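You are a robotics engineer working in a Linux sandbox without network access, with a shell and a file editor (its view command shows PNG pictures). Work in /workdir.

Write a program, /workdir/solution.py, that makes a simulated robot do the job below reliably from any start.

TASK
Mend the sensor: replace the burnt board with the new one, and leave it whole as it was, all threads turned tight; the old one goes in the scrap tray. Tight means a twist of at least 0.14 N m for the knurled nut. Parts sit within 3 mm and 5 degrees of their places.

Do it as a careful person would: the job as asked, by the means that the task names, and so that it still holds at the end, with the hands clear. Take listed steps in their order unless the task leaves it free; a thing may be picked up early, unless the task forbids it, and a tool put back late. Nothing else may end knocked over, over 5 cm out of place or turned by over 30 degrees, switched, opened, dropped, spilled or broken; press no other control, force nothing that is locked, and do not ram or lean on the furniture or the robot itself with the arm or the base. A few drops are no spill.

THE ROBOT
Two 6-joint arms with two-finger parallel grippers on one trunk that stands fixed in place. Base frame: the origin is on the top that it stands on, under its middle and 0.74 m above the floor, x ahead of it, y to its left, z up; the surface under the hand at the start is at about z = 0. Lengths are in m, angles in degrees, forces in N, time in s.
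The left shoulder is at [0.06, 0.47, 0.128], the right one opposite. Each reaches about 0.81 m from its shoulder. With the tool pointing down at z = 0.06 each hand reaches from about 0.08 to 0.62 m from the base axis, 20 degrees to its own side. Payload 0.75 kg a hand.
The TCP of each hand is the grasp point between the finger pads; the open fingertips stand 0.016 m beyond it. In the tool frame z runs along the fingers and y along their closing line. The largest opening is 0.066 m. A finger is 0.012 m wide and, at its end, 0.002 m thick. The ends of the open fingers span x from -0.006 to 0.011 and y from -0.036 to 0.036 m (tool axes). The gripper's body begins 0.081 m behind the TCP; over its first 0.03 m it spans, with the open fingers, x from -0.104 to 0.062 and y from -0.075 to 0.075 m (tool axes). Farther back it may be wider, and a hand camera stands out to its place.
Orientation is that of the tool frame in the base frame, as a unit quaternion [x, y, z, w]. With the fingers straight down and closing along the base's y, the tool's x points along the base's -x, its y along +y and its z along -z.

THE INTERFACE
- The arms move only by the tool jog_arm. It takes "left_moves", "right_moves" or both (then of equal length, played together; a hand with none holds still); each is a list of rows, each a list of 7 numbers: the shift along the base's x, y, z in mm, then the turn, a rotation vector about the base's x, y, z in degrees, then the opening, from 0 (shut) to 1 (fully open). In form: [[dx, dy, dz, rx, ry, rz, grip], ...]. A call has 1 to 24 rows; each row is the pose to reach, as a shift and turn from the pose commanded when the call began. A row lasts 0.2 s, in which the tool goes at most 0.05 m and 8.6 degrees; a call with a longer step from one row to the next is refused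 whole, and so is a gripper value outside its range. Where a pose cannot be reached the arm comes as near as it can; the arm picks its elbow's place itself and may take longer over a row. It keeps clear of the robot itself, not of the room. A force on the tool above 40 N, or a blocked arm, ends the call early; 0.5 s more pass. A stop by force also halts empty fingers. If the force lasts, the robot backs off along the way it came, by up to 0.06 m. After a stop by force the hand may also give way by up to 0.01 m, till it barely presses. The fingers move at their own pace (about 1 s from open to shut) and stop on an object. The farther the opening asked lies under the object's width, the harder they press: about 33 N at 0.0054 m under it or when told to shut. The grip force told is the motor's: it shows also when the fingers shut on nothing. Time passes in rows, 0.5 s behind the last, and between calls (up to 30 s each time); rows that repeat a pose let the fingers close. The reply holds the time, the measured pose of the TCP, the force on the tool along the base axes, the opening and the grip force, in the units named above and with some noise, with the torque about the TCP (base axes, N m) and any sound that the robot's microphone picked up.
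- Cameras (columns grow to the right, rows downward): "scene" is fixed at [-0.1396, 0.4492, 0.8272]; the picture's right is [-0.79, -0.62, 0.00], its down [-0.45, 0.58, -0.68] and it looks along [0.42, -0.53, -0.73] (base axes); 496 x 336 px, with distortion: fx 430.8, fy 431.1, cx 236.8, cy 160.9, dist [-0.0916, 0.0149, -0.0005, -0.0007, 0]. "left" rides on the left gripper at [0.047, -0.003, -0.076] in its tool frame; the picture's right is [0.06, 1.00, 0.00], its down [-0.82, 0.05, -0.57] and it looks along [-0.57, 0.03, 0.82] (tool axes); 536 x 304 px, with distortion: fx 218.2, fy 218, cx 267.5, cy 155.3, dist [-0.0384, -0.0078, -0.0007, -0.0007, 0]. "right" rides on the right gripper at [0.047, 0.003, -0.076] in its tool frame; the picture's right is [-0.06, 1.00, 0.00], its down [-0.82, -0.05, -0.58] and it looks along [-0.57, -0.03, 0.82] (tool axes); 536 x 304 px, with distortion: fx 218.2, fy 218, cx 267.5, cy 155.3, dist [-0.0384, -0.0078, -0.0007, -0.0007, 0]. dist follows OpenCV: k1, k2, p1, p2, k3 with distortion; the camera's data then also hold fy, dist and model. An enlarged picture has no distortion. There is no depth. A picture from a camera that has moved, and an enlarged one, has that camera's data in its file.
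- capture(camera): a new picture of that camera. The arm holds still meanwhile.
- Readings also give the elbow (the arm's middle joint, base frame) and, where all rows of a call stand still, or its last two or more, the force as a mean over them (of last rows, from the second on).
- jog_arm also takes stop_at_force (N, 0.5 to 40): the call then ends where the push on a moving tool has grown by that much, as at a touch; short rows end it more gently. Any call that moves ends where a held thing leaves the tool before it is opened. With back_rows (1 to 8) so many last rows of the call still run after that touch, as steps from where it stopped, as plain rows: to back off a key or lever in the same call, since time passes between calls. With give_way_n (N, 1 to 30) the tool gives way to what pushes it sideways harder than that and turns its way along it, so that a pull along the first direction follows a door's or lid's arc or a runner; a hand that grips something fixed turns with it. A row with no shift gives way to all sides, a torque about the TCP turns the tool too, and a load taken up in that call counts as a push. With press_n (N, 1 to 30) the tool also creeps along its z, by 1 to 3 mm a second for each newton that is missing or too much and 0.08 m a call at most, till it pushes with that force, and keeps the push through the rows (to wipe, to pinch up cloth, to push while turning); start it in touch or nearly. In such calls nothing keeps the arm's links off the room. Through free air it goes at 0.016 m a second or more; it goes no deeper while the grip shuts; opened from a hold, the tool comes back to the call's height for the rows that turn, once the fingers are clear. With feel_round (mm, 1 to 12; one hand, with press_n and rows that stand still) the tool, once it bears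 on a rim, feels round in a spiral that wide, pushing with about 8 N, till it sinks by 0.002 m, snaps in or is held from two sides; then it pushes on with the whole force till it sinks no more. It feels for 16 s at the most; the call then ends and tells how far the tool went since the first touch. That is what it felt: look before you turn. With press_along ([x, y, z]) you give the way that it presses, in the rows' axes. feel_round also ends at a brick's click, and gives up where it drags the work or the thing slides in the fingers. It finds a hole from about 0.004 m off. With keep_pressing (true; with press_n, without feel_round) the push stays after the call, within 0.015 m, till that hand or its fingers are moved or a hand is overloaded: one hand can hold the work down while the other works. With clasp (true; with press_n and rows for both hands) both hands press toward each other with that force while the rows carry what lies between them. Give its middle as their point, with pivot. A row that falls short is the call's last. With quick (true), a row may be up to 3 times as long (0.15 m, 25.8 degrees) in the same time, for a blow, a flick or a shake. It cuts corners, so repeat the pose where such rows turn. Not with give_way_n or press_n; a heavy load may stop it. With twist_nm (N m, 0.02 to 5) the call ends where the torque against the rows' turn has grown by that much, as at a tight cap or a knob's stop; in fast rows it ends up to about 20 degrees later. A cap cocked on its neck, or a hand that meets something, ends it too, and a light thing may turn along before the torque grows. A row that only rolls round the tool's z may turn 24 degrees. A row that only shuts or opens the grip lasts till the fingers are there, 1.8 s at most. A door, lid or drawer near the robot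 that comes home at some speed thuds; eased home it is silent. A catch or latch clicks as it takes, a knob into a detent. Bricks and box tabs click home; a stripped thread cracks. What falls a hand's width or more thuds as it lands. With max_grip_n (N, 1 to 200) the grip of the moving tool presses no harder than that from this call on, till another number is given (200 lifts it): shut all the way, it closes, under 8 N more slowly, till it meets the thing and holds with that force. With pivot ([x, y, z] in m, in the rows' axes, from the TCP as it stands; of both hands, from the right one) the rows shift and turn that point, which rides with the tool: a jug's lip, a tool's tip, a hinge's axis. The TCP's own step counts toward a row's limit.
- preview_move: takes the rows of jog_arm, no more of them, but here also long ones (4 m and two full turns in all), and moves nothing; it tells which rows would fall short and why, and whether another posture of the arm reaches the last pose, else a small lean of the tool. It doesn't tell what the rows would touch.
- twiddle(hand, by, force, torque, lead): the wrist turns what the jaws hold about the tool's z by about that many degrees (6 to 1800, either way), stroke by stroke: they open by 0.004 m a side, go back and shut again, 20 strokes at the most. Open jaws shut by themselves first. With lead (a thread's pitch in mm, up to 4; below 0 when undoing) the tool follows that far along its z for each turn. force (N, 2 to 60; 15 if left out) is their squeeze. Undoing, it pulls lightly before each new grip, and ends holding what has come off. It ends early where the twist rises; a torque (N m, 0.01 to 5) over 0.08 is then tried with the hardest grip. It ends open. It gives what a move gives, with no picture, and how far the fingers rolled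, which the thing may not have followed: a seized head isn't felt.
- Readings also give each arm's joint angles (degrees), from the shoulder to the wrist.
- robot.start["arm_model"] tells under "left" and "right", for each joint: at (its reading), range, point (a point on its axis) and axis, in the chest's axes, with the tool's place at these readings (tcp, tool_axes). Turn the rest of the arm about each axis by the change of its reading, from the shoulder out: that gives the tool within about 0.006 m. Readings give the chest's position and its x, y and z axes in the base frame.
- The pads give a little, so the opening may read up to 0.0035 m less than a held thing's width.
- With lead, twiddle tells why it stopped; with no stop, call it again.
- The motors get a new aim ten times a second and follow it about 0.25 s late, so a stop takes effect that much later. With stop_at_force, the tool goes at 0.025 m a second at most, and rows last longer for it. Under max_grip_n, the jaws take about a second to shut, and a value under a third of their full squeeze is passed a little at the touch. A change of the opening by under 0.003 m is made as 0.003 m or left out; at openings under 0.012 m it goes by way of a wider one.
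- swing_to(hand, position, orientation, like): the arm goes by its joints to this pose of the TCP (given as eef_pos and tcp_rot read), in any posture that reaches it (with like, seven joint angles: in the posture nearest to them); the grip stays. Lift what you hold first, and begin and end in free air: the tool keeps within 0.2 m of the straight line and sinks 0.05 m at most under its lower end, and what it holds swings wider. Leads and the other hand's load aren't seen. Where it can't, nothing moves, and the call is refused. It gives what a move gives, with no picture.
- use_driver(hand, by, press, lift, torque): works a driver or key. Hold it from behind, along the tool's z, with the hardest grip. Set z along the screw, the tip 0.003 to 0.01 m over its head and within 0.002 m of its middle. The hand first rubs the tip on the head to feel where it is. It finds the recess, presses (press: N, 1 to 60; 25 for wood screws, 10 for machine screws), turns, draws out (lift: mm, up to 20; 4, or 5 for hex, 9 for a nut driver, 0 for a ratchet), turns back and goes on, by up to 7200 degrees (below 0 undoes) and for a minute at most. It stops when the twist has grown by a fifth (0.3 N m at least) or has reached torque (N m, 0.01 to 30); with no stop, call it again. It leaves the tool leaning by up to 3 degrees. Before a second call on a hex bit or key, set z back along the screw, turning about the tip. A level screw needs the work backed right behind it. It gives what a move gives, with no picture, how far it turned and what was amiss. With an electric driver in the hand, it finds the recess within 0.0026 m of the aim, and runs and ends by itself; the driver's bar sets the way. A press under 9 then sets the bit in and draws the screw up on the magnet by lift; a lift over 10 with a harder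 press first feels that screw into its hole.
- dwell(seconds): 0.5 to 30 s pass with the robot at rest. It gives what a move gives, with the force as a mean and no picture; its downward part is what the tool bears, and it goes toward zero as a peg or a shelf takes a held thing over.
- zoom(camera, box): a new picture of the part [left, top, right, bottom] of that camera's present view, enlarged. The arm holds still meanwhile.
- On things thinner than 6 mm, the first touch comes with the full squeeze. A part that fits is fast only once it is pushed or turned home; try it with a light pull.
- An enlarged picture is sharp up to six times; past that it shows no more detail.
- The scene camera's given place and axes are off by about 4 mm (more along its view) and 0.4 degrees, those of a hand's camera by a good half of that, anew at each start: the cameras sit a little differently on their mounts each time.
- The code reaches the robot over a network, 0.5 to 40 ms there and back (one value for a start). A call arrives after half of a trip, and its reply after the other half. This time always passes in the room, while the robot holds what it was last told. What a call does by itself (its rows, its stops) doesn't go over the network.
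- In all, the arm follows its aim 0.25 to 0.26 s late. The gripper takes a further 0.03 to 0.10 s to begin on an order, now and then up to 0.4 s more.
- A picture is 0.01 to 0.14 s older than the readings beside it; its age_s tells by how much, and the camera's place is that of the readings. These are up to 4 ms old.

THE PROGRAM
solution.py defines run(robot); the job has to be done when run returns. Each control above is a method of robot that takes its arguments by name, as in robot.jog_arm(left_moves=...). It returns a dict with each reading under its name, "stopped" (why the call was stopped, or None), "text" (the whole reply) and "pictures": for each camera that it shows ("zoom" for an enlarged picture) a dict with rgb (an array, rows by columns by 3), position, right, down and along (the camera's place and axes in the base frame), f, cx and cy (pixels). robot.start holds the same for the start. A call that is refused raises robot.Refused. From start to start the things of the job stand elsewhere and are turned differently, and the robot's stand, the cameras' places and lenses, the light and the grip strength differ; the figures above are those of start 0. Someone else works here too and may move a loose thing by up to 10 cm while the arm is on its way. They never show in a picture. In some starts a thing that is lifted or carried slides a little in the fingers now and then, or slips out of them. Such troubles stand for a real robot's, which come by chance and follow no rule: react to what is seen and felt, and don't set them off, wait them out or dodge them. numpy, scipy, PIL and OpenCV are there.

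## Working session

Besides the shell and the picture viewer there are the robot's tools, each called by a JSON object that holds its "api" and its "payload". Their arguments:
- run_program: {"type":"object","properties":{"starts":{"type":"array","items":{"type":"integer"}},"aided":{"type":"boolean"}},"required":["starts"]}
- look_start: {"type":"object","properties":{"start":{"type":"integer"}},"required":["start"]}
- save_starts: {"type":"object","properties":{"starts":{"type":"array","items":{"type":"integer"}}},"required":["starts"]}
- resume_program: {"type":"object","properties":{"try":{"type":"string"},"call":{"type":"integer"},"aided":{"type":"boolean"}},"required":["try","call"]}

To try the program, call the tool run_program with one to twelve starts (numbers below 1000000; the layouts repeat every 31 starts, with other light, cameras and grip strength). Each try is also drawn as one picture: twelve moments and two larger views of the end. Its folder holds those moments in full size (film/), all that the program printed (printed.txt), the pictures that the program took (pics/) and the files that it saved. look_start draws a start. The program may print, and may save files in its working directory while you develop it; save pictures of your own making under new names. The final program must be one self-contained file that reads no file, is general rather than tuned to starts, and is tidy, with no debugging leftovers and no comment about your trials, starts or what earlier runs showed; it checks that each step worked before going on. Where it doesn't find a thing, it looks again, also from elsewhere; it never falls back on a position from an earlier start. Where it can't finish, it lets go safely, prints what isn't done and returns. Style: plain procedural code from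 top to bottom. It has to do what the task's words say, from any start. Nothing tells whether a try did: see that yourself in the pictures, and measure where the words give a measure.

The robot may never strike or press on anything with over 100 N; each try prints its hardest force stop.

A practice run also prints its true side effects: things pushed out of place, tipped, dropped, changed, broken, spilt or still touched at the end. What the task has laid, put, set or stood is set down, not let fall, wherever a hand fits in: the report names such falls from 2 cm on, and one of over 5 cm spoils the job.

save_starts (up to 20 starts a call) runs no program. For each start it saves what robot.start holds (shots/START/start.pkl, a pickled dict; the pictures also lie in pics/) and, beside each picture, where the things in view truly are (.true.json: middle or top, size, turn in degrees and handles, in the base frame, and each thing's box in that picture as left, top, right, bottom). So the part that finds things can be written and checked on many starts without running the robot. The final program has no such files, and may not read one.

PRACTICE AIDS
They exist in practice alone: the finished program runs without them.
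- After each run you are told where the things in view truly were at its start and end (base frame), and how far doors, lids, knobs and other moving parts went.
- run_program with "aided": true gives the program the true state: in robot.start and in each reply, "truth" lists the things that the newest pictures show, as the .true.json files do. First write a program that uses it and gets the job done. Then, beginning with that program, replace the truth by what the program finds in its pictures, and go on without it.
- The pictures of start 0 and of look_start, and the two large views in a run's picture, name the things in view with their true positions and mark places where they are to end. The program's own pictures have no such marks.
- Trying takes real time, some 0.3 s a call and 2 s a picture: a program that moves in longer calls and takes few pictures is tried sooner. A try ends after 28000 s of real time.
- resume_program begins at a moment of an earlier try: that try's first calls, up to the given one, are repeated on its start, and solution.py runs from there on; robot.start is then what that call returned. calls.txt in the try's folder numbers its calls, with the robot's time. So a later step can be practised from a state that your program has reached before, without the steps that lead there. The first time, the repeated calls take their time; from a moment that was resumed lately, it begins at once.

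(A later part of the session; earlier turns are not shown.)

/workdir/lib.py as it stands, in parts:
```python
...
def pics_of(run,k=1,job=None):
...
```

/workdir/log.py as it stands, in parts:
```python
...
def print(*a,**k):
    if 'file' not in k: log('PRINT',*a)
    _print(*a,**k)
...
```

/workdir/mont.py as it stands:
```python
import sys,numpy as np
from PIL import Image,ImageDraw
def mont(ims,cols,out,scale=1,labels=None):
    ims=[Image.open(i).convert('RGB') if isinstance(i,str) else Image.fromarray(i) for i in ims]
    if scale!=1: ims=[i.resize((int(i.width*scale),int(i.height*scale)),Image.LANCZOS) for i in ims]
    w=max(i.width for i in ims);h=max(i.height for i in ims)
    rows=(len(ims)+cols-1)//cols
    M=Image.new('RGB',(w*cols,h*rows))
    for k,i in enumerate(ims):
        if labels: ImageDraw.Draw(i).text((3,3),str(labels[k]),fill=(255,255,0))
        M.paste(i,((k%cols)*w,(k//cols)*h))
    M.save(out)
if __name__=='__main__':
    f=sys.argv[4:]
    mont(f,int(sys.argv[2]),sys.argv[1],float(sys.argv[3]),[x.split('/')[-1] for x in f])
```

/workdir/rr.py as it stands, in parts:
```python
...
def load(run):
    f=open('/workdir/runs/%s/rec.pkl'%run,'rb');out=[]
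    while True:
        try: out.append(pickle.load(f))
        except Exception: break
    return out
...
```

View /workdir/m.png

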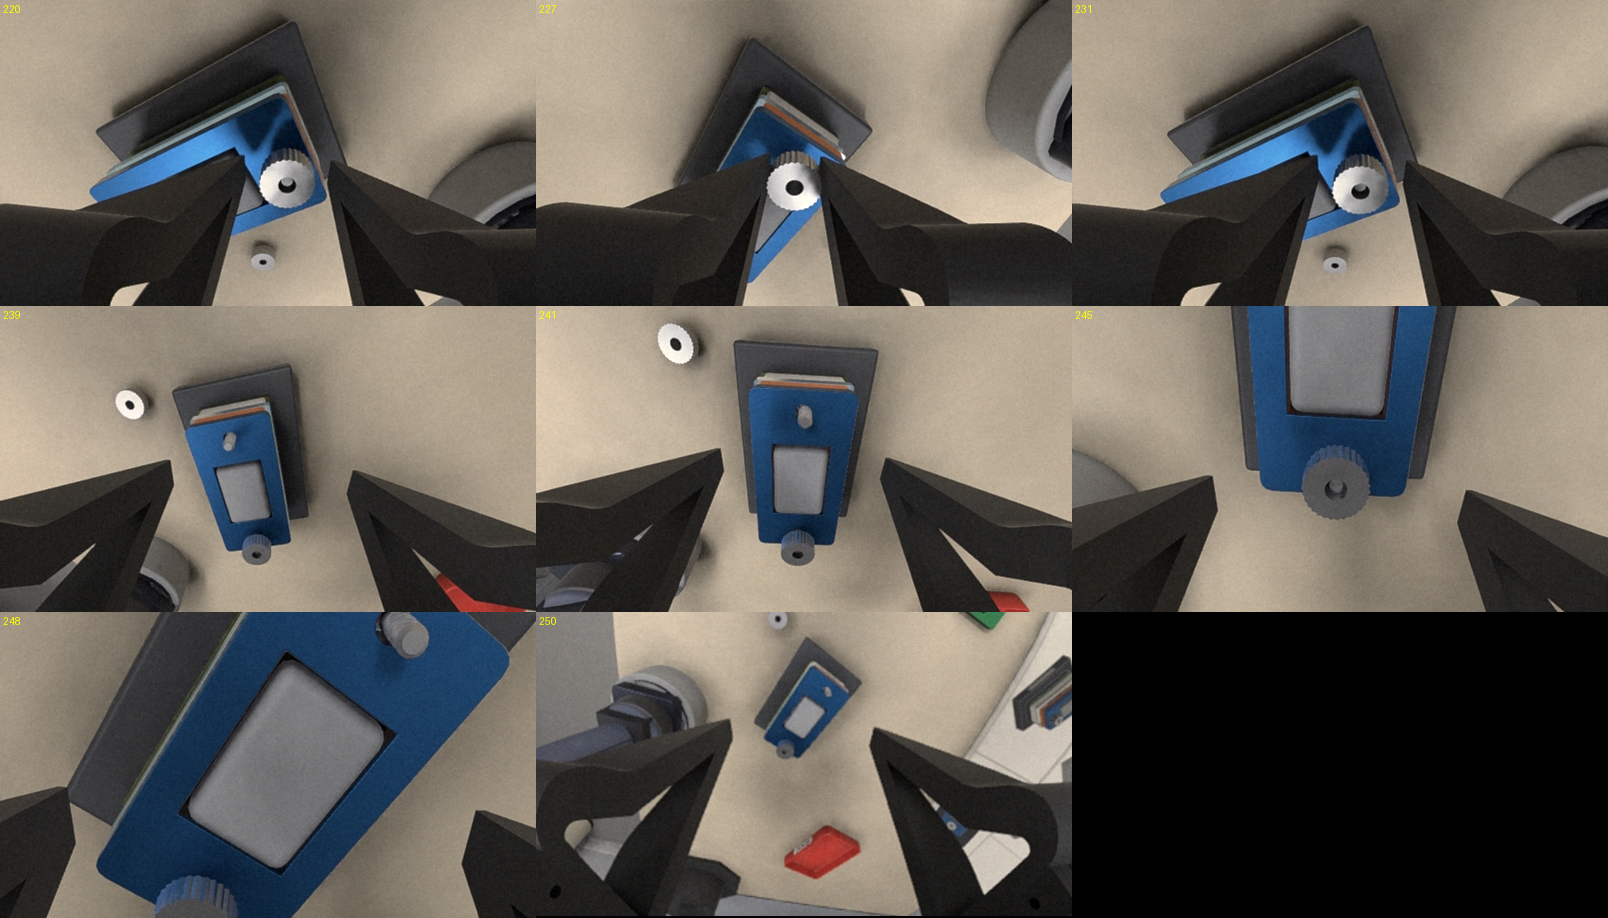

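```bash
cd /workdir/runs; n=$(grep -n "hand was stopped in turning" 021_start0/log.txt | head -1 | cut -d: -f1); sed -n "$((n+1)),$((n+22))p" 021_start0/log.txt | cut -c1-200; echo; for s in 1 3 5 7 13 16 23 26 29; do echo "== $s"; grep -A12 PROBE 021_start$s/log.txt | grep -B1 watch | cut -c1-120; done
```

```text
[239 315]    rec 0.74 n626 (-10.3 8.8 -0.6 -0.8 -0.0 14.1) tilt 0.8
[239 315]    rec 0.80 n710 (-12.5 9.5 -1.8 0.2 1.4 14.1) tilt 1.4
[241 316]    rec 0.76 n671 (0.9 -1.2 1.9 -0.9 -0.4 -0.1) tilt 1.0
[241 316]    rec 0.81 n705 (0.9 -1.1 1.9 -0.6 -0.4 -0.1) tilt 0.8
[245 319]    rec 0.74 n346 (0.9 -0.4 0.1 -1.0 -0.6 0.1) tilt 1.2
[245 319]    rec 0.44 n94 (-0.0 -0.1 1.6 0.0 -0.0 0.0) tilt 1.2
[245 319]  watch far nut False 0.0 (171.8 62.7 -0.2 72.8) [(173, 62, 0, -107.0, 0)] [0, 73]
[245 319]  located left sensor (171.8 62.7 -0.2 72.8) [(173, 62, 0, -107.0, 0)] {} 5
[248 322]    rec 0.25 n96 (-8.4 12.0 1.2 -0.2 0.1 -0.0) tilt 0.2
[248 322]      colour -> 0.25
[250 324]    cand [('0.47', '(164.1 -17.5)'), ('0.32', '(469.1 221.6)')]
[252 325]    rec 0.27 n97 (-3.6 -18.8 -0.8 -0.2 0.4 0.0) tilt 0.5
[252 325]      colour -> 0.27
[261 336]    cand [('0.96', '(133.8 30.0)'), ('0.64', '(120.1 141.3)'), ('0.42', '(14.1 1.6)')]
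[261 336]    cand [('0.60', '(138.7 13.6)'), ('0.53', '(135.0 15.1)'), ('0.30', '(187.1 3.6)')]
[261 336]    cand [('0.32', '(327.6 252.4)'), ('0.30', '(330.5 263.1)')]
[261 336]    cand [('0.78', '(119.2 137.0)'), ('0.53', '(151.9 34.0)'), ('0.36', '(464.8 231.8)')]
[263 344]   go z110 (-2.1 12.9 -2.8 -1.9 -1.2 -0.8) F(1.5 -9.2 -0.6) Tz0.02 w65.7 
[264 344]    rec 0.18 n94 (7.4 10.0 0.6 -0.0 0.1 0.0) tilt 0.1
[264 344]      colour -> 0.18
[274 358]   go z265 (-6.9 1.3 5.4 1.1 -3.0 0.0) F(-4.3 -0.2 -3.3) Tz-0.01 w65.7 
[283 367]    cand [('0.77', '(120.6 141.0)'), ('0.52', '(131.0 -16.8)'), ('0.49', '(133.2 -15.2)'), ('0.30', '(189.3 0.9)')]

== 1
[235 310]    rec 0.27 n95 (0.0 0.1 -2.9 -0.0 0.0 -0.0) tilt 1.1
[235 310]  watch near nut False 0.0 (235.5 64.6 -0.4 108.6) [(231, 63, 0, -71.0, 0)] [0, 0]
--
[243 316]    rec 0.17 n94 (0.0 0.0 -1.2 0.0 -0.0 0.0) tilt 0.2
[243 316]  watch far nut False 0.0 (235.3 64.6 1.2 108.6) [(231, 63, 0, -71.0, 0)] [0, 0]
== 3
[484 587]    rec 0.25 n95 (0.0 -0.0 -2.2 0.0 -0.0 -0.0) tilt 0.8
[484 587]  watch near nut False 0.0 (229.1 21.0 0.1 70.9) [(223, 21, 0, -109.0, 0)] [0, 0]
--
[491 592]    rec 0.16 n95 (0.0 -0.0 -2.3 0.0 0.0 -0.0) tilt 0.7
[491 592]  watch far nut False 0.0 (228.5 20.7 0.7 70.9) [(223, 21, 0, -109.0, 0)] [0, 0]
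== 5
[233 324]    rec 0.17 n94 (-0.0 0.0 -1.6 -0.0 -0.0 -0.0) tilt 0.6
[233 324]  watch near nut False 0.0 (144.2 -45.7 -0.3 64.4) [(143, -44, 0, -116.0, 0)] [0, 0]
--
[240 329]    rec 0.24 n95 (-0.0 0.0 -3.0 -0.0 -0.0 -0.0) tilt 0.8
[240 329]  watch far nut False 0.0 (143.6 -46.2 -0.2 64.7) [(143, -44, 0, -116.0, 0)] [0, 0]
== 7
[328 415]    rec 0.24 n95 (0.0 -0.0 -2.8 0.0 0.0 0.0) tilt 0.7
[328 415]  watch near nut False 0.0 (329.0 27.9 -0.6 89.7) [(329, 28, 0, -90.0, 0)] [0, 0]
--
[336 421]    rec 0.18 n96 (0.0 -0.0 -1.3 0.0 -0.0 0.0) tilt 0.3
[336 421]  watch far nut False 0.0 (329.2 28.4 1.0 89.7) [(329, 28, 0, -90.0, 0)] [0, 0]
== 13
[254 341]    rec 0.12 n95 (-0.0 0.0 -1.0 0.0 0.0 0.0) tilt 0.4
[254 341]  watch near nut False 0.0 (290.2 -68.9 -0.7 133.6) [(288, -71, 0, -45.0, 0)] [0, 0]
--
[261 346]    rec 0.24 n95 (-0.0 0.0 -3.1 -0.0 -0.0 0.0) tilt 1.0
[261 346]  watch far nut False 0.0 (290.8 -68.2 -0.5 133.6) [(288, -71, 0, -45.0, 0)] [0, 0]
== 16
[250 329]    rec 0.26 n96 (0.0 0.0 -3.4 -0.0 -0.0 0.0) tilt 0.5
[250 329]  watch near nut False 0.0 (103.1 195.7 0.7 43.6) [(110, 198, 0, -137.0, 0)] [0, 0]
--
[258 334]    rec 0.14 n96 (0.0 0.0 -1.3 -0.0 0.0 -0.0) tilt 0.4
[258 334]  watch far nut False 0.0 (102.5 196.3 0.0 43.6) [(110, 198, 0, -137.0, 0)] [0, 0]
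== 23
[487 552]    rec 0.25 n94 (0.0 0.0 -3.5 -0.0 -0.0 -0.0) tilt 0.8
[487 552]  watch near nut False 0.0 (350.5 49.7 0.8 72.2) [(349, 50, 0, -108.0, 0)] [0, 0]
--
[495 557]    rec 0.15 n94 (0.0 0.0 -3.1 -0.0 0.0 -0.0) tilt 0.8
[495 557]  watch far nut False 0.0 (350.8 49.4 0.8 72.0) [(349, 50, 0, -108.0, 0)] [0, 0]
== 26
[252 335]    rec 0.15 n94 (-0.0 -0.0 -0.9 0.0 -0.0 0.0) tilt 0.4
[252 335]  watch near nut False 0.0 (130.0 -152.8 -0.7 36.2) [(120, -157, 0, -144.0, 0)] [0, 0]
--
[259 339]    rec 0.23 n95 (-0.0 -0.1 -2.3 0.0 -0.0 0.0) tilt 0.8
[259 339]  watch far nut False 0.0 (129.5 -151.8 -0.3 36.2) [(120, -157, 0, -144.0, 0)] [0, 0]
== 29
[287 367]    rec 0.28 n96 (0.0 0.1 -3.0 -0.0 -0.0 0.0) tilt 1.0
[287 367]  watch near nut False 0.0 (201.6 27.4 0.5 100.7) [(205, 27, 0, -79.0, 0)] [0, 0]
--
[295 372]    rec 0.23 n95 (0.0 0.1 -3.1 -0.0 -0.0 -0.0) tilt 0.2
[295 372]  watch far nut False 0.0 (201.1 27.3 1.3 100.7) [(205, 27, 0, -79.0, 0)] [0, 0]
```

```bash
cd /workdir/runs; for s in 1 3 5 7 13 16 23 26 29; do echo "== $s"; grep -E "STEP|PRINT" 021_start$s/log.txt | sed -e 's/STEP \([0-9]*\).*/S\1/; s/PRINT Trying again: the//' | tr '\n' ' ' | cut -c1-1500; echo; done
```

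```text
== 1
[0 0] S0 [53 75] S1 [137 188] S2 [229 307] S3 [258 330]  bezel slipped from the fingers [286 355] S4 [308 378] S5 [335 405] S6 [360 432] S7 [412 492] S8 [446 530] S9 [475 560] S10 [507 592] S11 [539 623] S12 [568 651] S13 [721 822] S14 [766 867]  fingers met something on their way down [877 1004] S15 [900 1025] PRINT The sensor is mended, both nuts are tight and the burnt board is in the scrap tray. 

== 3
[0 0] S0 [54 84] S1 [143 213] S2 [274 362]  hand was stopped in turning the far nut [300 390]  fingers met something on their way down [326 415]  fingers met something on their way down [350 439]  fingers met something on their way down [373 462]  fingers met something on their way down [478 583] S3 [518 618] S4 [539 642] S5 [561 666] S6 [585 692] S7 [615 730] S8 [649 774] S9 [679 806] S10 [715 844] S11 [745 874] S12 [778 908] S13 [923 1082] S14 [966 1125]  fingers met something on their way down [1045 1243] S15 [1067 1263] PRINT The sensor is mended, both nuts are tight and the burnt board is in the scrap tray. 

== 5
[0 0] S0 [54 83] S1 [145 207] S2 [225 319] S3 [263 351] S4 [286 374] S5 [309 399] S6 [332 426] S7 [361 459] S8 [403 518] S9 [435 553] S10 [466 583] S11 [489 606]  gel carrier does not come to rest on its seat [534 653] S12 [583 696] S13 [695 837] S14 [759 896]  far nut does not go onto the studs [919 1089] S15 [942 1111] PRINT The sensor is mended, both nuts are tight and the burnt board is in the scrap tray. 

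== 7
[0 0] S0 [23 30]  sensor is not to be seen [76 118] S1 [221 282] S2 [322 410] S3 [359 444] S4 [377 461]  gel carrier slipped from the fingers [408 490] S5 [435 518] S6 [462 546] S7 [524 634]  burnt board is not where it was [566 699]  burnt board is not where it was [608 764]  burnt board is not where it was [657 835]  burnt board is not where it was [699 900]  burnt board is not where it was [741 965]  burnt board is not where it was [783 1029]  burnt board is not where it was [783 1029] PRINT Stopped (too many mishaps). Not done: put the burnt board in the scrap tray; put the new board on; put the lamp frame on; put the window on; put the gel carrier on; put the bezel on; screw the near nut on; screw the far nut on; check that the near nut has stayed tight. 

== 13
[0 0] S0 [56 85] S1 [151 208] S2 [246 333] S3 [286 370] S4 [310 396] S5 [334 422] S6 [360 459] S7 [402 524]  sensor is not where it was [449 590]  sensor is not where it was [496 656]  sensor is not where it was [545 717] S8 [588 771]  new board slipped from the fingers [630 813] S9 [661 849] S10 [714 900] S11 [747 932] S12 [772 959]  bezel does not come to rest on its seat [802 994]  bezel slipped from the fingers [853 1044] S13 [1005 1225] S14 [1095 1330]  far nut is not where it was [1145 1396]  far nut is not where it was [1195 1461]  far nut is not where it was [1245 1527]  far nut is not where it was [1299 1596]  far nut is not where it was [1352 1662]  far nut is not where it was [1400 1727]  far nut is not where it was [1400 1727] PRINT Stopped (too many mishaps). Not done: screw the far nut on; check that the near nut has stayed tight. 

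== 16
[0 0] S0 [54 78] S1 [149 200] S2 [244 322] S3 [282 358] S4 [306 385] S5 [332 414] S6 [356 444] S7 [426 539]  burnt board is not where it was [469 599]  burnt board is not where it was [519 668]  burnt board is not where it was [562 728]  burnt board is not where it was [605 788]  burnt board is not where it was [648 849]  burnt board is not where it was [697 916]  scrap tray is not where it was [697 916] PRINT Stopped (too many mishaps). Not done: put the burnt board in the scrap tray; put the new board on; put the lamp frame on; put the window on; put the gel carrier on; put the bezel on; screw the near nut on; screw the far nut on; check that the near nut has stayed tight. 

== 23
[0 0] S0 [23 29]  sensor is not to be seen [76 117] S1 [87 128]  fingers met something on their way down [108 148]  fingers met something on their way down [130 169]  fingers met something on their way down [241 306] S2 [419 488]  hand was stopped in turning the far nut [481 547] S3 [521 581] S4 [534 596]  gel carrier slipped from the fingers [548 609] S5 [573 634] S6 [599 661] S7 [604 665] re is no room on the table for the burnt board [616 672] re is no room on the table for the burnt board [628 680] re is no room on the table for the burnt board [640 687] re is no room on the table for the burnt board [652 694] re is no room on the table for the burnt board [664 702] re is no room on the table for the burnt board [676 710] re is no room on the table for the burnt board [676 710] PRINT Stopped (too many mishaps). Not done: put the burnt board in the scrap tray; put the new board on; put the lamp frame on; put the window on; put the gel carrier on; put the bezel on; screw the near nut on; screw the far nut on; check that the near nut has stayed tight. 

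== 26
[0 0] S0 [55 81] S1 [168 219] S2 [244 328] S3 [281 360] S4 [304 385] S5 [328 418] S6 [354 450] S7 [388 484] S8 [459 568] S9 [489 600] S10 [517 629] S11 [532 644]  gel carrier slipped from the fingers [570 681] S12 [605 714] S13 [721 863] S14 [854 1029] S15 [880 1053] PRINT The sensor is mended, both nuts are tight and the burnt board is in the scrap tray. 

== 29
[0 0] S0 [53 77] S1 [143 196] S2 [228 309]  hand was stopped in turning the far nut [281 363] S3 [320 396] S4 [345 421] S5 [367 444] S6 [390 468] S7 [433 529]  sensor is not where it was [484 607]  sensor is not where it was [535 685]  sensor is not where it was [586 764]  sensor is not where it was [637 843]  sensor is not where it was [688 921]  sensor is not where it was [739 998]  sensor is not where it was [739 998] PRINT Stopped (too many mishaps). Not done: put the burnt board in the scrap tray; put the new board on; put the lamp frame on; put the window on; put the gel carrier on; put the bezel on; screw the near nut on; screw the far nut on; check that the near nut has stayed tight. 
```

```bash
cd /workdir/runs; awk '/STEP 7 /,0' 021_start7/log.txt | head -48 | cut -c1-190; echo ======; awk '/STEP 7 /,0' 021_start16/log.txt | head -55 | cut -c1-190
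```

```text
[462 546] STEP 7 put the burnt board in the scrap tray
[464 549]    rec 0.75 n672 (0.0 0.0 0.8 -0.1 -0.0 -0.0) tilt 0.1
[466 550]    rec 0.74 n670 (-0.2 -0.4 -0.2 -0.1 0.1 -0.0) tilt 0.1
[466 550]  located left sensor (329.2 28.7 0.6 89.6) [(329, 28, 0, -90.0, 0)] {} 1
[467 550]  spot burnt board (220.0 -20.0 123.1)
[468 552]   settle True (0.3 0.9 3.6 -0.2 -0.1 -0.0)
[469 553]   go z23 (-0.5 -0.3 0.7 -0.1 -0.1 0.1) F(0.3 0.1 3.4) Tz0.03 w65.9 
[469 553]   settle True (-0.5 -0.3 0.7 -0.1 -0.1 0.1)
[471 555]   shut burnt board (328.6 31.6 39.9) F(0.9 -1.3 0.2) Tz-0.03 w49.3 
[472 559]   go z91 (0.2 -0.8 -4.5 0.6 0.2 0.0) F(2.0 -2.3 -5.6) Tz0.01 w49.3 
[476 562]    rec 0.92 n241 (-0.2 0.0 0.8 -0.2 0.0 0.2) tilt 0.6
[476 562]   grasp True (-3.2 0.0 -18.4 -0.0 0.1 0.0) [(221, -19, 39, -56.0, 1)] [(329, 28, 0, -90.0, 0)]
[478 566]   go z1 (0.1 -0.5 3.1 -0.2 0.2 0.1) F(-0.2 -0.1 9.7) Tz0.02 w49.3 
[485 578]    rec 0.81 n592 (-0.8 1.3 0.4 -0.6 -1.6 0.2) tilt 1.7
[487 579]    rec 0.65 n518 (1.1 -1.1 3.2 -0.3 -3.0 -1.0) tilt 3.0
[487 579]  located right scrap tray (315.3 -216.0 3.6 69.1) [(286, -228, 0, -104.0, 0)]  0
[489 583]   go z110 (-0.4 -0.2 -6.4 -0.4 -0.0 -0.0) F(-2.8 -7.6 -0.4) Tz0.01 w66.1 
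[490 583]    rec 0.36 n265 (-1.0 -21.6 1.8 -0.0 -1.4 -6.1) tilt 1.4
[490 583]      colour -> 0.00
[502 598]    cand [('0.34', '(229.3 -18.9)'), ('0.32', '(230.3 -18.6)')]
[502 598]    cand [('0.43', '(239.3 -23.2)'), ('0.35', '(235.6 -12.3)')]
[502 598]    cand [('0.39', '(236.2 -22.1)'), ('0.35', '(229.1 -9.5)')]
[524 634]    cand [('0.75', '(221.4 -21.1)'), ('0.32', '(233.6 -41.7)')]
[524 634]    cand [('0.78', '(220.1 -19.6)'), ('0.55', '(219.7 -21.4)'), ('0.34', '(213.0 2.6)')]
[524 634]    cand [('0.77', '(219.5 -19.7)'), ('0.33', '(211.9 -8.1)')]
[524 634] PRINT Trying again: the burnt board is not where it was
[527 642]    rec 0.81 n592 (0.4 1.3 1.0 -0.3 -1.8 1.2) tilt 1.8
[529 644]    rec 0.64 n521 (2.2 -2.8 3.4 -0.6 -2.0 -0.0) tilt 2.1
[529 644]  located right scrap tray (316.8 -215.1 4.4 70.2) [(286, -228, 0, -104.0, 0)]  0
[532 648]    rec 0.38 n265 (-2.2 -20.2 1.8 -0.2 -0.1 -4.9) tilt 0.2
[532 648]      colour -> 0.08
[534 650]    cand [('0.33', '(252.3 -13.9)')]
[544 663]    cand [('0.31', '(235.3 -16.2)')]
[544 663]    cand [('0.42', '(239.5 -23.6)'), ('0.36', '(235.4 -11.9)')]
[544 663]    cand [('0.32', '(238.6 -16.8)')]
[544 663]    cand [('0.39', '(237.0 -23.2)')]
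[566 699]    cand [('0.74', '(221.6 -21.1)'), ('0.34', '(233.9 -42.0)')]
[566 699]    cand [('0.77', '(220.3 -18.4)'), ('0.33', '(213.7 2.6)')]
[566 699]    cand [('0.79', '(219.3 -20.0)'), ('0.32', '(211.9 -8.2)')]
[566 699] PRINT Trying again: the burnt board is not where it was
[569 707]    rec 0.79 n592 (-0.2 2.3 0.7 -0.4 -1.6 0.0) tilt 1.7
[571 709]    rec 0.62 n520 (2.8 -1.3 3.9 -1.3 -0.5 0.5) tilt 1.4
[571 709]  located right scrap tray (316.0 -212.9 4.5 70.7) [(286, -228, 0, -104.0, 0)]  0
[574 712]    rec 0.40 n265 (-2.9 -22.4 1.8 0.0 -0.9 -5.1) tilt 0.9
[574 712]      colour -> 0.08
[586 728]    cand [('0.34', '(230.4 -18.9)')]
[586 728]    cand [('0.42', '(239.0 -23.1)'), ('0.35', '(235.2 -12.3)')]
[586 728]    cand [('0.40', '(236.4 -22.4)'), ('0.35', '(228.1 -7.9)')]
======
[356 444] STEP 7 put the burnt board in the scrap tray
[358 450]   go z132 (1.8 1.2 6.4 -0.4 -0.2 -0.1) F(1.8 -5.0 1.1) Tz0.02 w65.7 
[359 450]    rec 0.80 n672 (1.0 0.1 0.8 -0.1 -0.4 0.0) tilt 0.4
[361 452]    rec 0.79 n669 (-0.5 0.1 -0.4 -0.0 -0.0 -0.0) tilt 0.0
[361 452]  located left sensor (103.0 196.2 0.3 43.5) [(110, 198, 0, -137.0, 0)] {} 1
[362 452]  spot burnt board (140.0 50.0 100.8)
[364 454]   settle True (-1.0 0.1 3.1 -0.0 0.4 0.2)
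[365 455]   go z23 (-1.5 -1.4 -1.2 -0.1 0.1 0.4) F(-0.6 -0.6 2.8) Tz0.05 w65.7 
[370 459]   settle False (-0.6 1.7 -1.0 1.2 -0.1 0.1)
[372 461]   shut burnt board (104.9 198.6 37.6) F(1.6 -2.3 5.1) Tz-0.05 w49.2 
[373 464]   go z89 (0.1 2.1 -1.7 0.3 0.2 0.3) F(0.7 -1.0 -4.9) Tz-0.02 w49.2 
[375 468]   go z105 (-1.6 -1.3 -6.2 0.9 0.5 0.5) F(-1.0 6.8 -1.1) Tz-0.03 w49.2 
[377 469]    rec 0.93 n240 (-0.2 -0.0 0.6 -0.1 -0.3 0.1) tilt 0.4
[377 469]   grasp True (-3.4 -0.0 -16.6 -0.7 0.5 -0.3) [(145, 51, 40, -80.0, 0)] [(110, 198, 0, -137.0, 0)]
[379 472]   go z-1 (0.1 0.6 2.6 -0.2 -0.0 -0.2) F(-1.5 4.3 6.8) Tz-0.01 w49.2 
[386 485]    rec 0.92 n592 (0.3 -0.4 -0.4 -0.3 2.3 -0.7) tilt 2.3
[388 487]    rec 0.93 n502 (-1.4 0.5 -0.3 0.4 -0.2 0.6) tilt 0.5
[388 487]  located right scrap tray (280.5 -194.1 -0.8 116.0) [(268, -200, 0, -60.0, 0)]  0
[391 490]    rec 0.73 n265 (1.0 -17.0 -5.4 -0.6 1.4 -4.2) tilt 1.6
[391 490]      colour -> 0.00
[403 504]    cand [('0.53', '(157.2 56.8)')]
[404 509]   go z110 (-2.8 -11.8 -1.8 0.1 -0.3 -0.3) F(0.9 1.0 3.2) Tz0.03 w66.0 
[405 509]    rec 0.77 n265 (-1.3 0.8 -6.8 0.4 0.4 -1.0) tilt 0.5
[405 509]      colour -> 0.00
[406 514]   go z265 (5.5 2.8 -2.7 0.2 0.9 0.1) F(-4.0 -0.4 -4.5) Tz-0.04 w66.0 
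[418 533]   go z255 (3.0 -3.4 -4.1 -0.7 0.2 0.1) F(-3.2 -5.4 -3.0) Tz0.01 w66.0 
[426 539]    cand [('0.79', '(143.1 51.8)'), ('0.35', '(142.9 60.0)')]
[426 539]    cand [('0.76', '(141.6 53.6)'), ('0.33', '(139.7 70.7)')]
[426 539]    cand [('0.49', '(140.1 48.1)')]
[426 539] PRINT Trying again: the burnt board is not where it was
[429 545]    rec 0.92 n592 (0.5 -1.1 -2.9 0.7 -0.9 0.3) tilt 1.2
[431 546]    rec 0.93 n491 (-0.3 1.2 2.2 0.3 -0.2 -0.3) tilt 0.4
[431 546]  located right scrap tray (280.7 -194.2 -0.8 115.9) [(268, -200, 0, -60.0, 0)]  0
[433 550]   go z110 (0.2 -3.5 -5.6 -0.6 -0.0 0.4) F(-1.6 -9.6 -1.9) Tz0.01 w66.0 
[434 550]    rec 0.73 n265 (0.5 -14.1 -5.4 -0.5 1.2 -4.6) tilt 1.3
[434 550]      colour -> 0.00
[446 564]    cand [('0.53', '(156.9 56.4)')]
[447 569]   go z110 (-1.7 -22.4 -7.5 0.0 -0.2 -0.5) F(1.1 0.7 3.7) Tz0.02 w66.0 
[448 569]    rec 0.83 n263 (-0.2 -0.3 -7.1 0.6 0.2 -1.5) tilt 0.6
[448 569]      colour -> 0.00
[449 574]   go z265 (4.3 4.3 -4.4 0.2 1.0 0.2) F(-3.9 0.2 -4.6) Tz-0.01 w66.0 
[469 599]    cand [('0.78', '(143.8 52.1)'), ('0.56', '(146.8 54.6)')]
[469 599]    cand [('0.74', '(141.4 52.0)'), ('0.47', '(139.8 46.8)'), ('0.34', '(140.6 69.8)')]
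[469 599] PRINT Trying again: the burnt board is not where it was
[472 605]    rec 0.92 n592 (0.3 -0.9 -3.0 0.8 -0.8 0.1) tilt 1.2
[474 606]    rec 0.93 n500 (0.0 1.3 2.4 0.1 -0.2 -0.1) tilt 0.2
[474 606]      colour -> 0.58
[477 610]    cand [('0.79', '(276.6 -198.5)')]
[479 614]    rec 0.93 n592 (2.5 -7.1 -2.8 0.7 -0.7 -0.1) tilt 1.0
[481 615]    rec 0.94 n498 (0.1 1.9 2.2 0.3 -0.1 -0.2) tilt 0.3
[481 615]      colour -> 0.59
[481 615]  located right scrap tray (280.5 -194.0 -0.6 116.0) [(268, -200, 0, -60.0, 0)]  0
[483 618]   go z110 (1.4 -3.7 -5.5 -0.4 0.2 0.7) F(-2.0 -10.3 -3.0) Tz0.02 w66.0 
[484 618]    rec 0.73 n265 (0.8 -13.4 -6.0 -0.3 1.0 -4.6) tilt 1.0
[484 618]      colour -> 0.00
```

```bash
cd /workdir; grep -E "learned|mount" runs/021_start{7,16,29,13,23}/log.txt | cut -c1-200; python3 - <<'E'
from lib import *
ims=[];lab=[]
for run,ks in (('021_start7',(485,487,490,492)),('021_start16',(388,391,405,393))):
    job,P=pics_of(run)
    for k in ks:
        k=min(P,key=lambda j:abs(j-k));ims.append(P[k]['rgb']);lab.append('%s %d %s'%(run,k,P[k]['side']))
mont(ims,4,'m.png',0.9,lab)
E
```

```text
runs/021_start7/log.txt:[5 12]  mount True
runs/021_start7/log.txt:[16 25]  mount True
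runs/021_start7/log.txt:[60 96]  learned right scrap tray (-0.5 -4.0 -2.7 1.2 -1.0 6.4) (316.2 -214.9 0.0) [(286, -228, 0, -104.0, 0)]
runs/021_start7/log.txt:[76 118]  learned left sensor (-0.1 -0.5 0.6 0.2 -0.7 2.7) (329.8 32.3 0.0) [(329, 32, 0, -89.0, 0)]
runs/021_start16/log.txt:[5 10]  mount True
runs/021_start16/log.txt:[16 22]  mount True
runs/021_start16/log.txt:[37 52]  learned right scrap tray (-1.2 1.1 -1.9 3.0 -0.8 3.5) (280.4 -193.8 0.0) [(268, -200, 0, -60.0, 0)]
runs/021_start16/log.txt:[54 78]  learned left sensor (-0.4 0.0 -0.3 0.5 2.9 1.2) (103.7 193.9 0.0) [(110, 196, 0, -137.0, 0)]
runs/021_start29/log.txt:[5 11]  mount True
runs/021_start29/log.txt:[16 24]  mount True
runs/021_start29/log.txt:[37 55]  learned right scrap tray (-1.2 0.4 -1.3 2.8 2.7 1.9) (330.8 -128.2 0.0) [(331, -131, 0, -107.0, 0)]
runs/021_start29/log.txt:[53 77]  learned left sensor (1.1 -0.0 0.2 -2.6 0.5 -0.0) (217.1 37.3 0.0) [(221, 38, 0, -93.0, 0)]
runs/021_start13/log.txt:[5 11]  mount True
runs/021_start13/log.txt:[16 24]  mount True
runs/021_start13/log.txt:[39 60]  learned left new board (-0.2 0.3 -0.3 0.4 -0.3 -1.8) (250.2 207.2 0.0) [(248, 208, 0, -85.0, 0)]
runs/021_start13/log.txt:[56 85]  learned right sensor (-1.7 -0.2 -0.6 4.1 0.7 -0.8) (291.0 -68.4 0.0) [(288, -70, 0, -45.0, 0)]
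runs/021_start13/log.txt:[994 1215]   roll -330 wr-87 sl-0.3 (261.2 -41.7 87.3) F(-1.3 -3.2 -1.0) Tz-0.14 w17.6 stopped in row 23 (right hand): the torque grew by the amount asked; the commanded pose 
runs/021_start23/log.txt:[5 12]  mount True
runs/021_start23/log.txt:[16 24]  mount True
runs/021_start23/log.txt:[60 94]  learned right scrap tray (0.9 0.3 -0.6 -1.8 -0.5 0.7) (336.1 -283.5 0.0) [(331, -285, 0, -78.0, 0)]
runs/021_start23/log.txt:[76 117]  learned left sensor (0.2 -0.1 -0.1 -0.5 -0.3 2.4) (360.8 52.2 0.0) [(359, 52, 0, -98.0, 0)]
```

View /workdir/m.png

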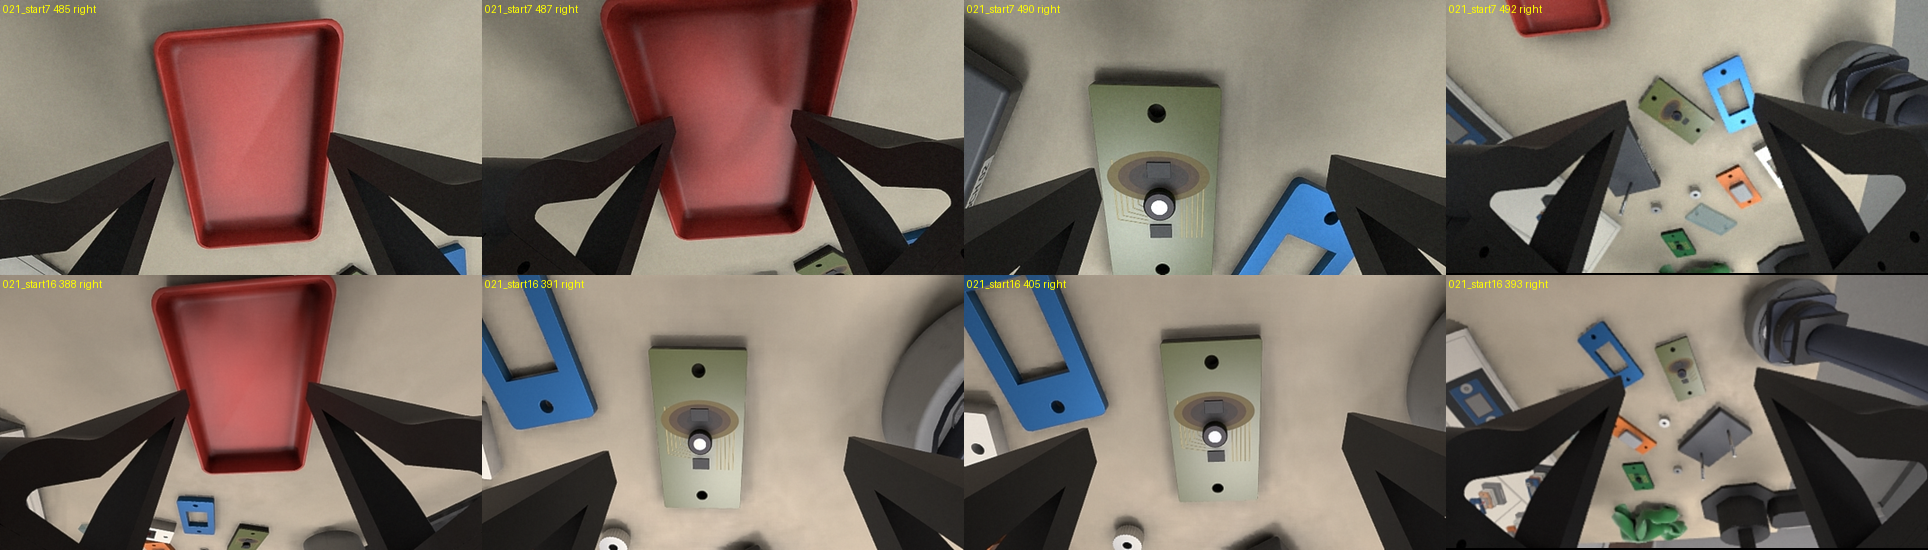

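```bash
cd /workdir; python3 - <<'E'
import json,glob
for s in range(31):
    T={}
    for f in glob.glob('shots/%d/pics/*.true.json'%s):
        d=json.load(open(f)); d=d if isinstance(d,list) else d.get('things',d)
        for t in d: T[t['name']]=t
    g=lambda n:T.get(n)
    def f(n):
        t=g(n)
        return None if not t else (round(1000*t['centre'][0]),round(1000*t['centre'][1]),t['yaw'])
    import math
    def d(n):
        p=f(n)
        return None if not p else (round(math.hypot(p[0]-60,p[1]-470)),round(math.hypot(p[0]-60,p[1]+470)))
    print(s,'sensor',f('sensor base'),d('sensor base'),'new',f('board'),d('board'),'tray',f('scrap tray'),d('scrap tray'),g('scrap tray') and g('scrap tray').get('size'))
E
sed -n '/STEP 0/,/learned right/p' runs/021_start7/log.txt | tail -14 | cut -c1-150
```

```text
0 sensor (186, 66, -121.0) (423, 551) new (330, 262, -96.0) (341, 780) tray (312, -246, -110.0) (759, 337) [0.15, 0.1, 0.025]
1 sensor (231, 63, -71.0) (441, 560) new (298, 328, -87.0) (277, 833) tray (286, -178, -111.0) (686, 369) [0.15, 0.1, 0.025]
2 sensor (144, -151, -133.0) (627, 330) new (312, 210, -89.0) (362, 725) tray (334, -361, -120.0) (875, 295) [0.15, 0.1, 0.025]
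3 sensor (222, 17, -112.0) (481, 513) new (328, 316, -89.0) (309, 830) tray (319, -239, -67.0) (755, 347) [0.15, 0.1, 0.025]
4 sensor (154, 17, -131.0) (463, 496) new (320, 257, -103.0) (336, 772) tray (333, -240, -101.0) (761, 357) [0.15, 0.1, 0.025]
5 sensor (143, -44, -115.0) (521, 434) new (302, 282, -96.0) (306, 790) tray (304, -238, -106.0) (749, 337) [0.15, 0.1, 0.025]
6 sensor (159, -37, -143.0) (517, 444) new (303, 295, -92.0) (299, 803) tray (334, -193, -60.0) (717, 390) [0.15, 0.1, 0.025]
7 sensor (329, 32, -89.0) (514, 570) new (318, 279, -88.0) (321, 792) tray (286, -228, -104.0) (734, 331) [0.15, 0.1, 0.025]
8 sensor (156, 15, -130.0) (465, 494) new (332, 251, -107.0) (349, 771) tray (299, -201, -113.0) (712, 360) [0.15, 0.1, 0.025]
9 sensor (143, 142, -139.0) (338, 618) new (290, 269, -106.0) (305, 774) tray (333, -124, -83.0) (654, 441) [0.15, 0.1, 0.025]
10 sensor (149, -41, -134.0) (519, 438) new (291, 300, -92.0) (287, 804) tray (282, -213, -100.0) (718, 340) [0.15, 0.1, 0.025]
11 sensor (154, -38, -113.0) (517, 442) new (305, 312, -89.0) (292, 819) tray (288, -193, -90.0) (701, 359) [0.15, 0.1, 0.025]
12 sensor (157, 77, -126.0) (405, 556) new (320, 244, -105.0) (344, 760) tray (301, -188, -129.0) (701, 371) [0.15, 0.1, 0.025]
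13 sensor (288, -70, -45.0) (586, 460) new (248, 208, -85.0) (322, 704) tray (279, -331, -78.0) (830, 259) [0.15, 0.1, 0.025]
14 sensor (135, -45, -103.0) (520, 432) new (292, 282, -94.0) (299, 787) tray (296, -206, -107.0) (716, 354) [0.15, 0.1, 0.025]
15 sensor (296, 30, -59.0) (499, 553) new (312, 327, -97.0) (290, 836) tray (303, -148, -82.0) (664, 403) [0.15, 0.1, 0.025]
16 sensor (110, 196, -137.0) (279, 668) new (294, 298, -90.0) (290, 803) tray (268, -200, -60.0) (702, 341) [0.15, 0.1, 0.025]
17 sensor (133, 170, -154.0) (309, 644) new (333, 270, -102.0) (338, 789) tray (325, -137, -95.0) (662, 426) [0.15, 0.1, 0.025]
18 sensor (175, -43, -134.0) (526, 442) new (332, 199, -97.0) (384, 722) tray (274, -241, -80.0) (743, 313) [0.15, 0.1, 0.025]
19 sensor (154, 129, -127.0) (354, 606) new (327, 257, -106.0) (342, 774) tray (289, -174, -90.0) (684, 374) [0.15, 0.1, 0.025]
20 sensor (345, 93, -76.0) (473, 631) new (285, 286, -82.0) (291, 789) tray (277, -201, -74.0) (705, 346) [0.15, 0.1, 0.025]
21 sensor (181, 34, -140.0) (452, 518) new (333, 323, -88.0) (310, 839) tray (301, -140, -93.0) (656, 409) [0.15, 0.1, 0.025]
22 sensor (195, -71, -93.0) (558, 421) new (308, 287, -91.0) (308, 797) tray (327, -144, -83.0) (670, 421) [0.15, 0.1, 0.025]
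23 sensor (359, 52, -98.0) (514, 602) new (324, 235, -97.0) (353, 753) tray (331, -285, -78.0) (802, 328) [0.15, 0.1, 0.025]
24 sensor (160, 79, -118.0) (404, 558) new (287, 242, -98.0) (322, 747) tray (319, -107, -81.0) (632, 446) [0.15, 0.1, 0.025]
25 sensor (136, -71, -126.0) (546, 406) new (309, 211, -95.0) (359, 725) tray (293, -248, -88.0) (755, 322) [0.15, 0.1, 0.025]
26 sensor (120, -156, -143.0) (629, 320) new (294, 195, -91.0) (361, 705) tray (298, -223, -79.0) (733, 343) [0.15, 0.1, 0.025]
27 sensor (221, -11, -112.0) (507, 486) new (314, 306, -86.0) (302, 817) tray (309, -195, -68.0) (710, 371) [0.15, 0.1, 0.025]
28 sensor (205, 95, -107.0) (402, 583) new (336, 293, -100.0) (328, 811) tray (317, -200, -75.0) (718, 373) [0.15, 0.1, 0.025]
29 sensor (221, 38, -93.0) (461, 533) new (309, 316, -85.0) (293, 824) tray (331, -131, -107.0) (659, 434) [0.15, 0.1, 0.025]
30 sensor (238, 3, -83.0) (500, 505) new (291, 300, -87.0) (287, 804) tray (333, -228, -83.0) (749, 365) [0.15, 0.1, 0.025]
[46 70]    cand [('0.85', '(270.2 -215.3)')]
[46 70]    cand [('0.83', '(290.1 -253.6)')]
[46 70]    cand [('0.80', '(289.9 -254.8)')]
[46 70]    cand [('0.79', '(292.5 -252.4)')]
[48 83]    rec 0.56 n592 (-9.7 -18.7 -18.8 7.4 -0.7 5.0) tilt 7.4
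[48 83]      colour -> 0.56
[48 83]  located right scrap tray (287.4 -231.1 -18.9 77.4) [(286, -228, 0, -104.0, 0)]  7
[50 84]    rec 0.85 n592 (-7.6 -2.6 -17.8 0.2 4.7 0.2) tilt 4.7
[52 85]    rec 0.88 n592 (-2.9 4.4 -9.4 1.9 -1.8 0.6) tilt 2.6
[54 88]    rec 0.90 n492 (5.7 3.9 3.3 -2.7 0.7 -0.1) tilt 2.8
[56 92]    rec 0.80 n525 (-6.1 -5.7 1.0 -1.7 0.4 -0.9) tilt 1.8
[58 94]    rec 0.72 n579 (-4.3 7.8 -6.7 2.1 0.3 0.0) tilt 2.1
[60 96]    rec 0.77 n544 (4.5 -1.2 5.1 0.2 -1.7 -0.4) tilt 1.7
[60 96]  learned right scrap tray (-0.5 -4.0 -2.7 1.2 -1.0 6.4) (316.2 -214.9 0.0) [(286, -228, 0, -104.0, 0)]
```

```bash
cd /workdir/runs; awk '/STEP 7 /,0' 021_start29/log.txt | head -24 | cut -c1-150; echo; awk '/STEP 7 /,0' 021_start13/log.txt | head -12 | cut -c1-150; for s in 7 23; do echo == $s; head -24 021_start$s/log.txt | grep -E "cand|PRINT" | cut -c1-150; done; echo; awk '/STEP 1 /,0' 021_start23/log.txt | head -42 | grep -v " rec " | cut -c1-170
```

```text
[390 468] STEP 7 put the burnt board in the scrap tray
[392 475]   go z110 (-1.3 -4.4 -8.4 -1.0 1.1 -0.4) F(-3.5 -5.0 -0.6) Tz0.04 w66.0 
[393 475]    rec 0.92 n592 (0.3 -0.1 0.3 -1.1 -0.5 0.1) tilt 1.2
[395 476]    rec 0.92 n521 (0.0 0.2 1.2 0.9 -0.3 -0.2) tilt 0.9
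[395 476]  located right scrap tray (330.6 -128.0 1.5 70.1) [(331, -131, 0, -107.0, 0)]  1
[398 479]    rec 0.81 n670 (4.6 -4.2 -1.1 -0.2 0.5 -2.8) tilt 0.6
[398 479]      colour -> 0.17
[410 493]    cand [('0.57', '(201.9 33.5)')]
[410 493]    cand [('0.59', '(202.6 31.5)'), ('0.36', '(202.6 32.5)')]
[410 493]    cand [('0.35', '(205.2 31.9)')]
[410 493]    cand [('0.45', '(204.8 35.0)')]
[411 499]   go z132 (-7.5 -19.8 -9.6 0.4 0.8 -0.6) F(2.9 9.8 1.0) Tz-0.01 w66.0 
[412 499]    rec 0.81 n666 (0.1 -2.9 -0.1 -0.4 -0.1 -0.2) tilt 0.4
[412 499]      colour -> 0.00
[415 511]   go z255 (3.8 -1.7 -4.7 3.0 2.1 0.0) F(-3.3 5.8 -3.8) Tz0.02 w65.8 
[433 529]    cand [('0.72', '(201.2 27.8)'), ('0.34', '(199.5 10.3)'), ('0.32', '(199.1 42.7)')]
[433 529]    cand [('0.71', '(201.0 27.2)'), ('0.53', '(201.8 26.8)')]
[433 529]    cand [('0.73', '(201.4 27.9)'), ('0.46', '(201.7 27.1)'), ('0.31', '(199.4 35.9)')]
[433 529] PRINT Trying again: the sensor is not where it was
[437 543]   go z132 (3.1 -2.5 -11.4 0.7 0.6 -0.4) F(-2.1 7.8 -1.9) Tz0.02 w65.8 
[438 543]    rec 0.70 n438 (-1.0 0.4 0.8 0.2 0.3 -0.1) tilt 0.3
[438 543]    rec 0.76 n670 (-0.9 0.4 1.0 0.2 0.6 -0.1) tilt 0.6
[440 544]    rec 0.69 n438 (-0.2 0.1 0.3 0.1 0.3 -0.1) tilt 0.3
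[440 544]    rec 0.76 n670 (-0.2 0.2 0.5 0.1 0.4 -0.0) tilt 0.4

[360 459] STEP 7 put the burnt board in the scrap tray
[363 468]    rec 0.93 n592 (4.5 -4.6 2.2 -1.0 0.4 -0.1) tilt 1.1
[365 470]    rec 0.93 n463 (-1.4 -0.5 -0.6 -0.2 -0.5 -0.1) tilt 0.5
[365 470]  located right scrap tray (281.1 -328.7 1.6 100.8) [(279, -331, 0, -78.0, 0)]  1
[367 473]   go z132 (-6.6 1.3 -7.1 -0.6 0.5 -0.0) F(-4.5 -7.3 -2.1) Tz0.03 w65.6 
[368 473]    rec 0.79 n672 (0.2 0.2 0.7 0.3 0.0 -0.0) tilt 0.3
[368 473]      colour -> 0.33
[370 477]    cand [('0.33', '(289.2 -69.1)')]
[379 488]    cand [('0.63', '(288.0 -67.5)'), ('0.35', '(259.4 -38.0)')]
[379 488]    cand [('0.64', '(287.5 -69.6)'), ('0.43', '(288.0 -69.0)')]
[379 488]    cand [('0.45', '(289.7 -69.6)')]
[379 488]    cand [('0.62', '(289.5 -67.6)'), ('0.34', '(296.1 -75.3)')]
== 7
[23 30]    cand [('0.38', '(306.8 466.8)')]
[23 30]    cand [('0.77', '(320.4 276.2)'), ('0.35', '(414.1 442.3)'), ('0.34', '(322.3 463.1)')]
[23 30]    cand [('0.81', '(322.4 274.9)'), ('0.37', '(319.5 464.4)'), ('0.36', '(343.3 454.0)'), ('0.36', '(290.9 419.3)')]
[23 30]    cand [('0.65', '(305.2 215.0)')]
[23 30]    cand [('0.77', '(263.8 -214.9)')]
[23 30]    cand [('0.46', '(267.7 -212.9)')]
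[23 30]    cand [('0.88', '(287.3 -251.1)')]
[23 30]    cand [('0.80', '(289.2 -255.1)')]
[23 30]    cand [('0.67', '(289.5 -251.9)')]
[23 30] PRINT Trying again: the sensor is not to be seen
[46 70]    cand [('0.56', '(327.8 33.0)')]
[46 70]    cand [('0.73', '(326.0 33.3)')]
[46 70]    cand [('0.70', '(325.6 32.3)')]
[46 70]    cand [('0.52', '(327.6 6.1)')]
[46 70]    cand [('0.68', '(329.6 7.1)'), ('0.37', '(329.6 -2.3)'), ('0.34', '(328.3 31.7)')]
[46 70]    cand [('0.60', '(328.6 280.5)'), ('0.40', '(312.7 480.2)'), ('0.33', '(347.1 448.0)')]
[46 70]    cand [('0.82', '(324.7 279.0)')]
[46 70]    cand [('0.81', '(326.6 276.7)'), ('0.38', '(321.7 481.7)'), ('0.37', '(343.7 476.2)')]
[46 70]    cand [('0.69', '(305.1 228.4)'), ('0.58', '(307.5 245.2)'), ('0.32', '(287.2 330.1)')]
[46 70]    cand [('0.63', '(312.2 234.0)')]
== 23
[23 29]    cand [('0.30', '(353.6 50.9)')]
[23 29]    cand [('0.41', '(300.6 464.3)')]
[23 29]    cand [('0.82', '(322.2 233.5)'), ('0.38', '(411.4 449.7)'), ('0.37', '(317.3 463.2)'), ('0.33', '(353.6 445.2)')]
[23 29]    cand [('0.78', '(322.0 231.9)'), ('0.37', '(313.7 464.2)'), ('0.37', '(346.2 462.8)'), ('0.35', '(284.6 421.3)')]
[23 29]    cand [('0.79', '(322.5 -288.3)')]
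[23 29]    cand [('0.68', '(323.2 -286.4)')]
[23 29] PRINT Trying again: the sensor is not to be seen
[46 68]    cand [('0.72', '(355.6 51.8)'), ('0.48', '(355.4 46.5)'), ('0.40', '(343.4 54.3)')]
[46 68]    cand [('0.68', '(354.3 51.2)'), ('0.50', '(354.7 51.3)')]
[46 68]    cand [('0.59', '(355.7 51.1)')]
[46 68]    cand [('0.62', '(353.2 52.6)'), ('0.39', '(351.1 37.2)')]
[46 68]    cand [('0.47', '(301.5 482.2)'), ('0.37', '(323.5 460.9)'), ('0.32', '(303.1 442.8)'), ('0.32', '(338.7 434.3)')]
[46 68]    cand [('0.82', '(326.1 234.6)')]
[46 68]    cand [('0.83', '(327.1 233.3)'), ('0.39', '(316.9 481.4)'), ('0.38', '(330.7 470.3)')]
[46 68]    cand [('0.64', '(317.4 232.8)'), ('0.49', '(319.6 246.8)')]
[46 68]    cand [('0.81', '(318.6 234.5)'), ('0.61', '(319.5 244.3)')]
[46 68]    cand [('0.86', '(310.3 -274.4)'), ('0.30', '(339.6 -234.9)')]
[46 68]    cand [('0.54', '(309.9 -269.2)')]
[46 68]    cand [('0.83', '(324.2 -285.8)')]
[46 68]    cand [('0.80', '(324.5 -287.0)')]

[76 117] STEP 1 take the near nut off
[80 122]  located left sensor (360.7 52.4 0.4 81.8) [(359, 52, 0, -98.0, 0)] {'near nut': 67.0, 'far nut': 67.0} 7
[81 122]  spot near nut (270.0 110.0 120.2)
[84 125]  watch near nut True 67.0 (360.4 52.3 0.9 81.8) [(359, 52, 0, -98.0, 0)] [67, 67]
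[86 126]   settle True (-0.6 0.7 1.3 0.1 -0.2 0.1)
[87 128]   go z75 (1.4 -1.9 6.4 -0.6 -0.7 -0.2) F(0.6 -1.9 2.6) Tz0.03 w32.0 
[87 128] PRINT Trying again: the fingers met something on their way down
[96 138]  watch near nut True 68.5 (360.8 52.1 -0.8 82.0) [(359, 52, 0, -98.0, 0)] [67, 67]
[96 138]  located left sensor (360.8 52.1 -0.8 82.0) [(359, 52, 0, -98.0, 0)] {'far nut': 67.0, 'near nut': np.float64(68.5)} 7
[100 141]  located left sensor (360.8 52.5 0.4 81.8) [(359, 52, 0, -98.0, 0)] {'far nut': 67.0, 'near nut': np.float64(68.5)} 7
[101 141]  spot near nut (270.0 110.0 120.2)
[104 144]  watch near nut True 67.1 (360.3 52.1 0.8 81.8) [(359, 52, 0, -98.0, 0)] [67, 67]
[107 147]   settle True (1.0 0.0 3.8 0.5 -0.7 -0.1)
[108 148]   go z75 (2.6 1.0 4.9 0.0 -0.6 -0.1) F(0.9 -1.4 3.1) Tz-0.04 w32.0 
[108 148] PRINT Trying again: the fingers met something on their way down
[117 158]  watch near nut True 67.2 (360.9 52.3 1.1 81.8) [(359, 52, 0, -98.0, 0)] [67, 67]
[117 158]  located left sensor (360.9 52.3 1.1 81.8) [(359, 52, 0, -98.0, 0)] {'far nut': 67.0, 'near nut': np.float64(67.2)} 7
[121 161]  located left sensor (360.8 52.4 0.5 81.9) [(359, 52, 0, -98.0, 0)] {'far nut': 67.0, 'near nut': np.float64(67.2)} 7
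[122 161]  spot near nut (270.0 110.0 120.2)
```

```bash
cd /workdir; python3 - <<'E'
from lib import *
ims=[];lab=[]
for run in ('021_start7','021_start23'):
    job,P=pics_of(run)
    for k in [k for k in P if k<=23 and P[k].get('dist') is not None]:
        ims.append(P[k]['rgb']);lab.append('%s %d %s'%(run,k,P[k]['side']))
mont(ims,4,'m.png',0.85,lab)
E
```

```text
(no output)
```

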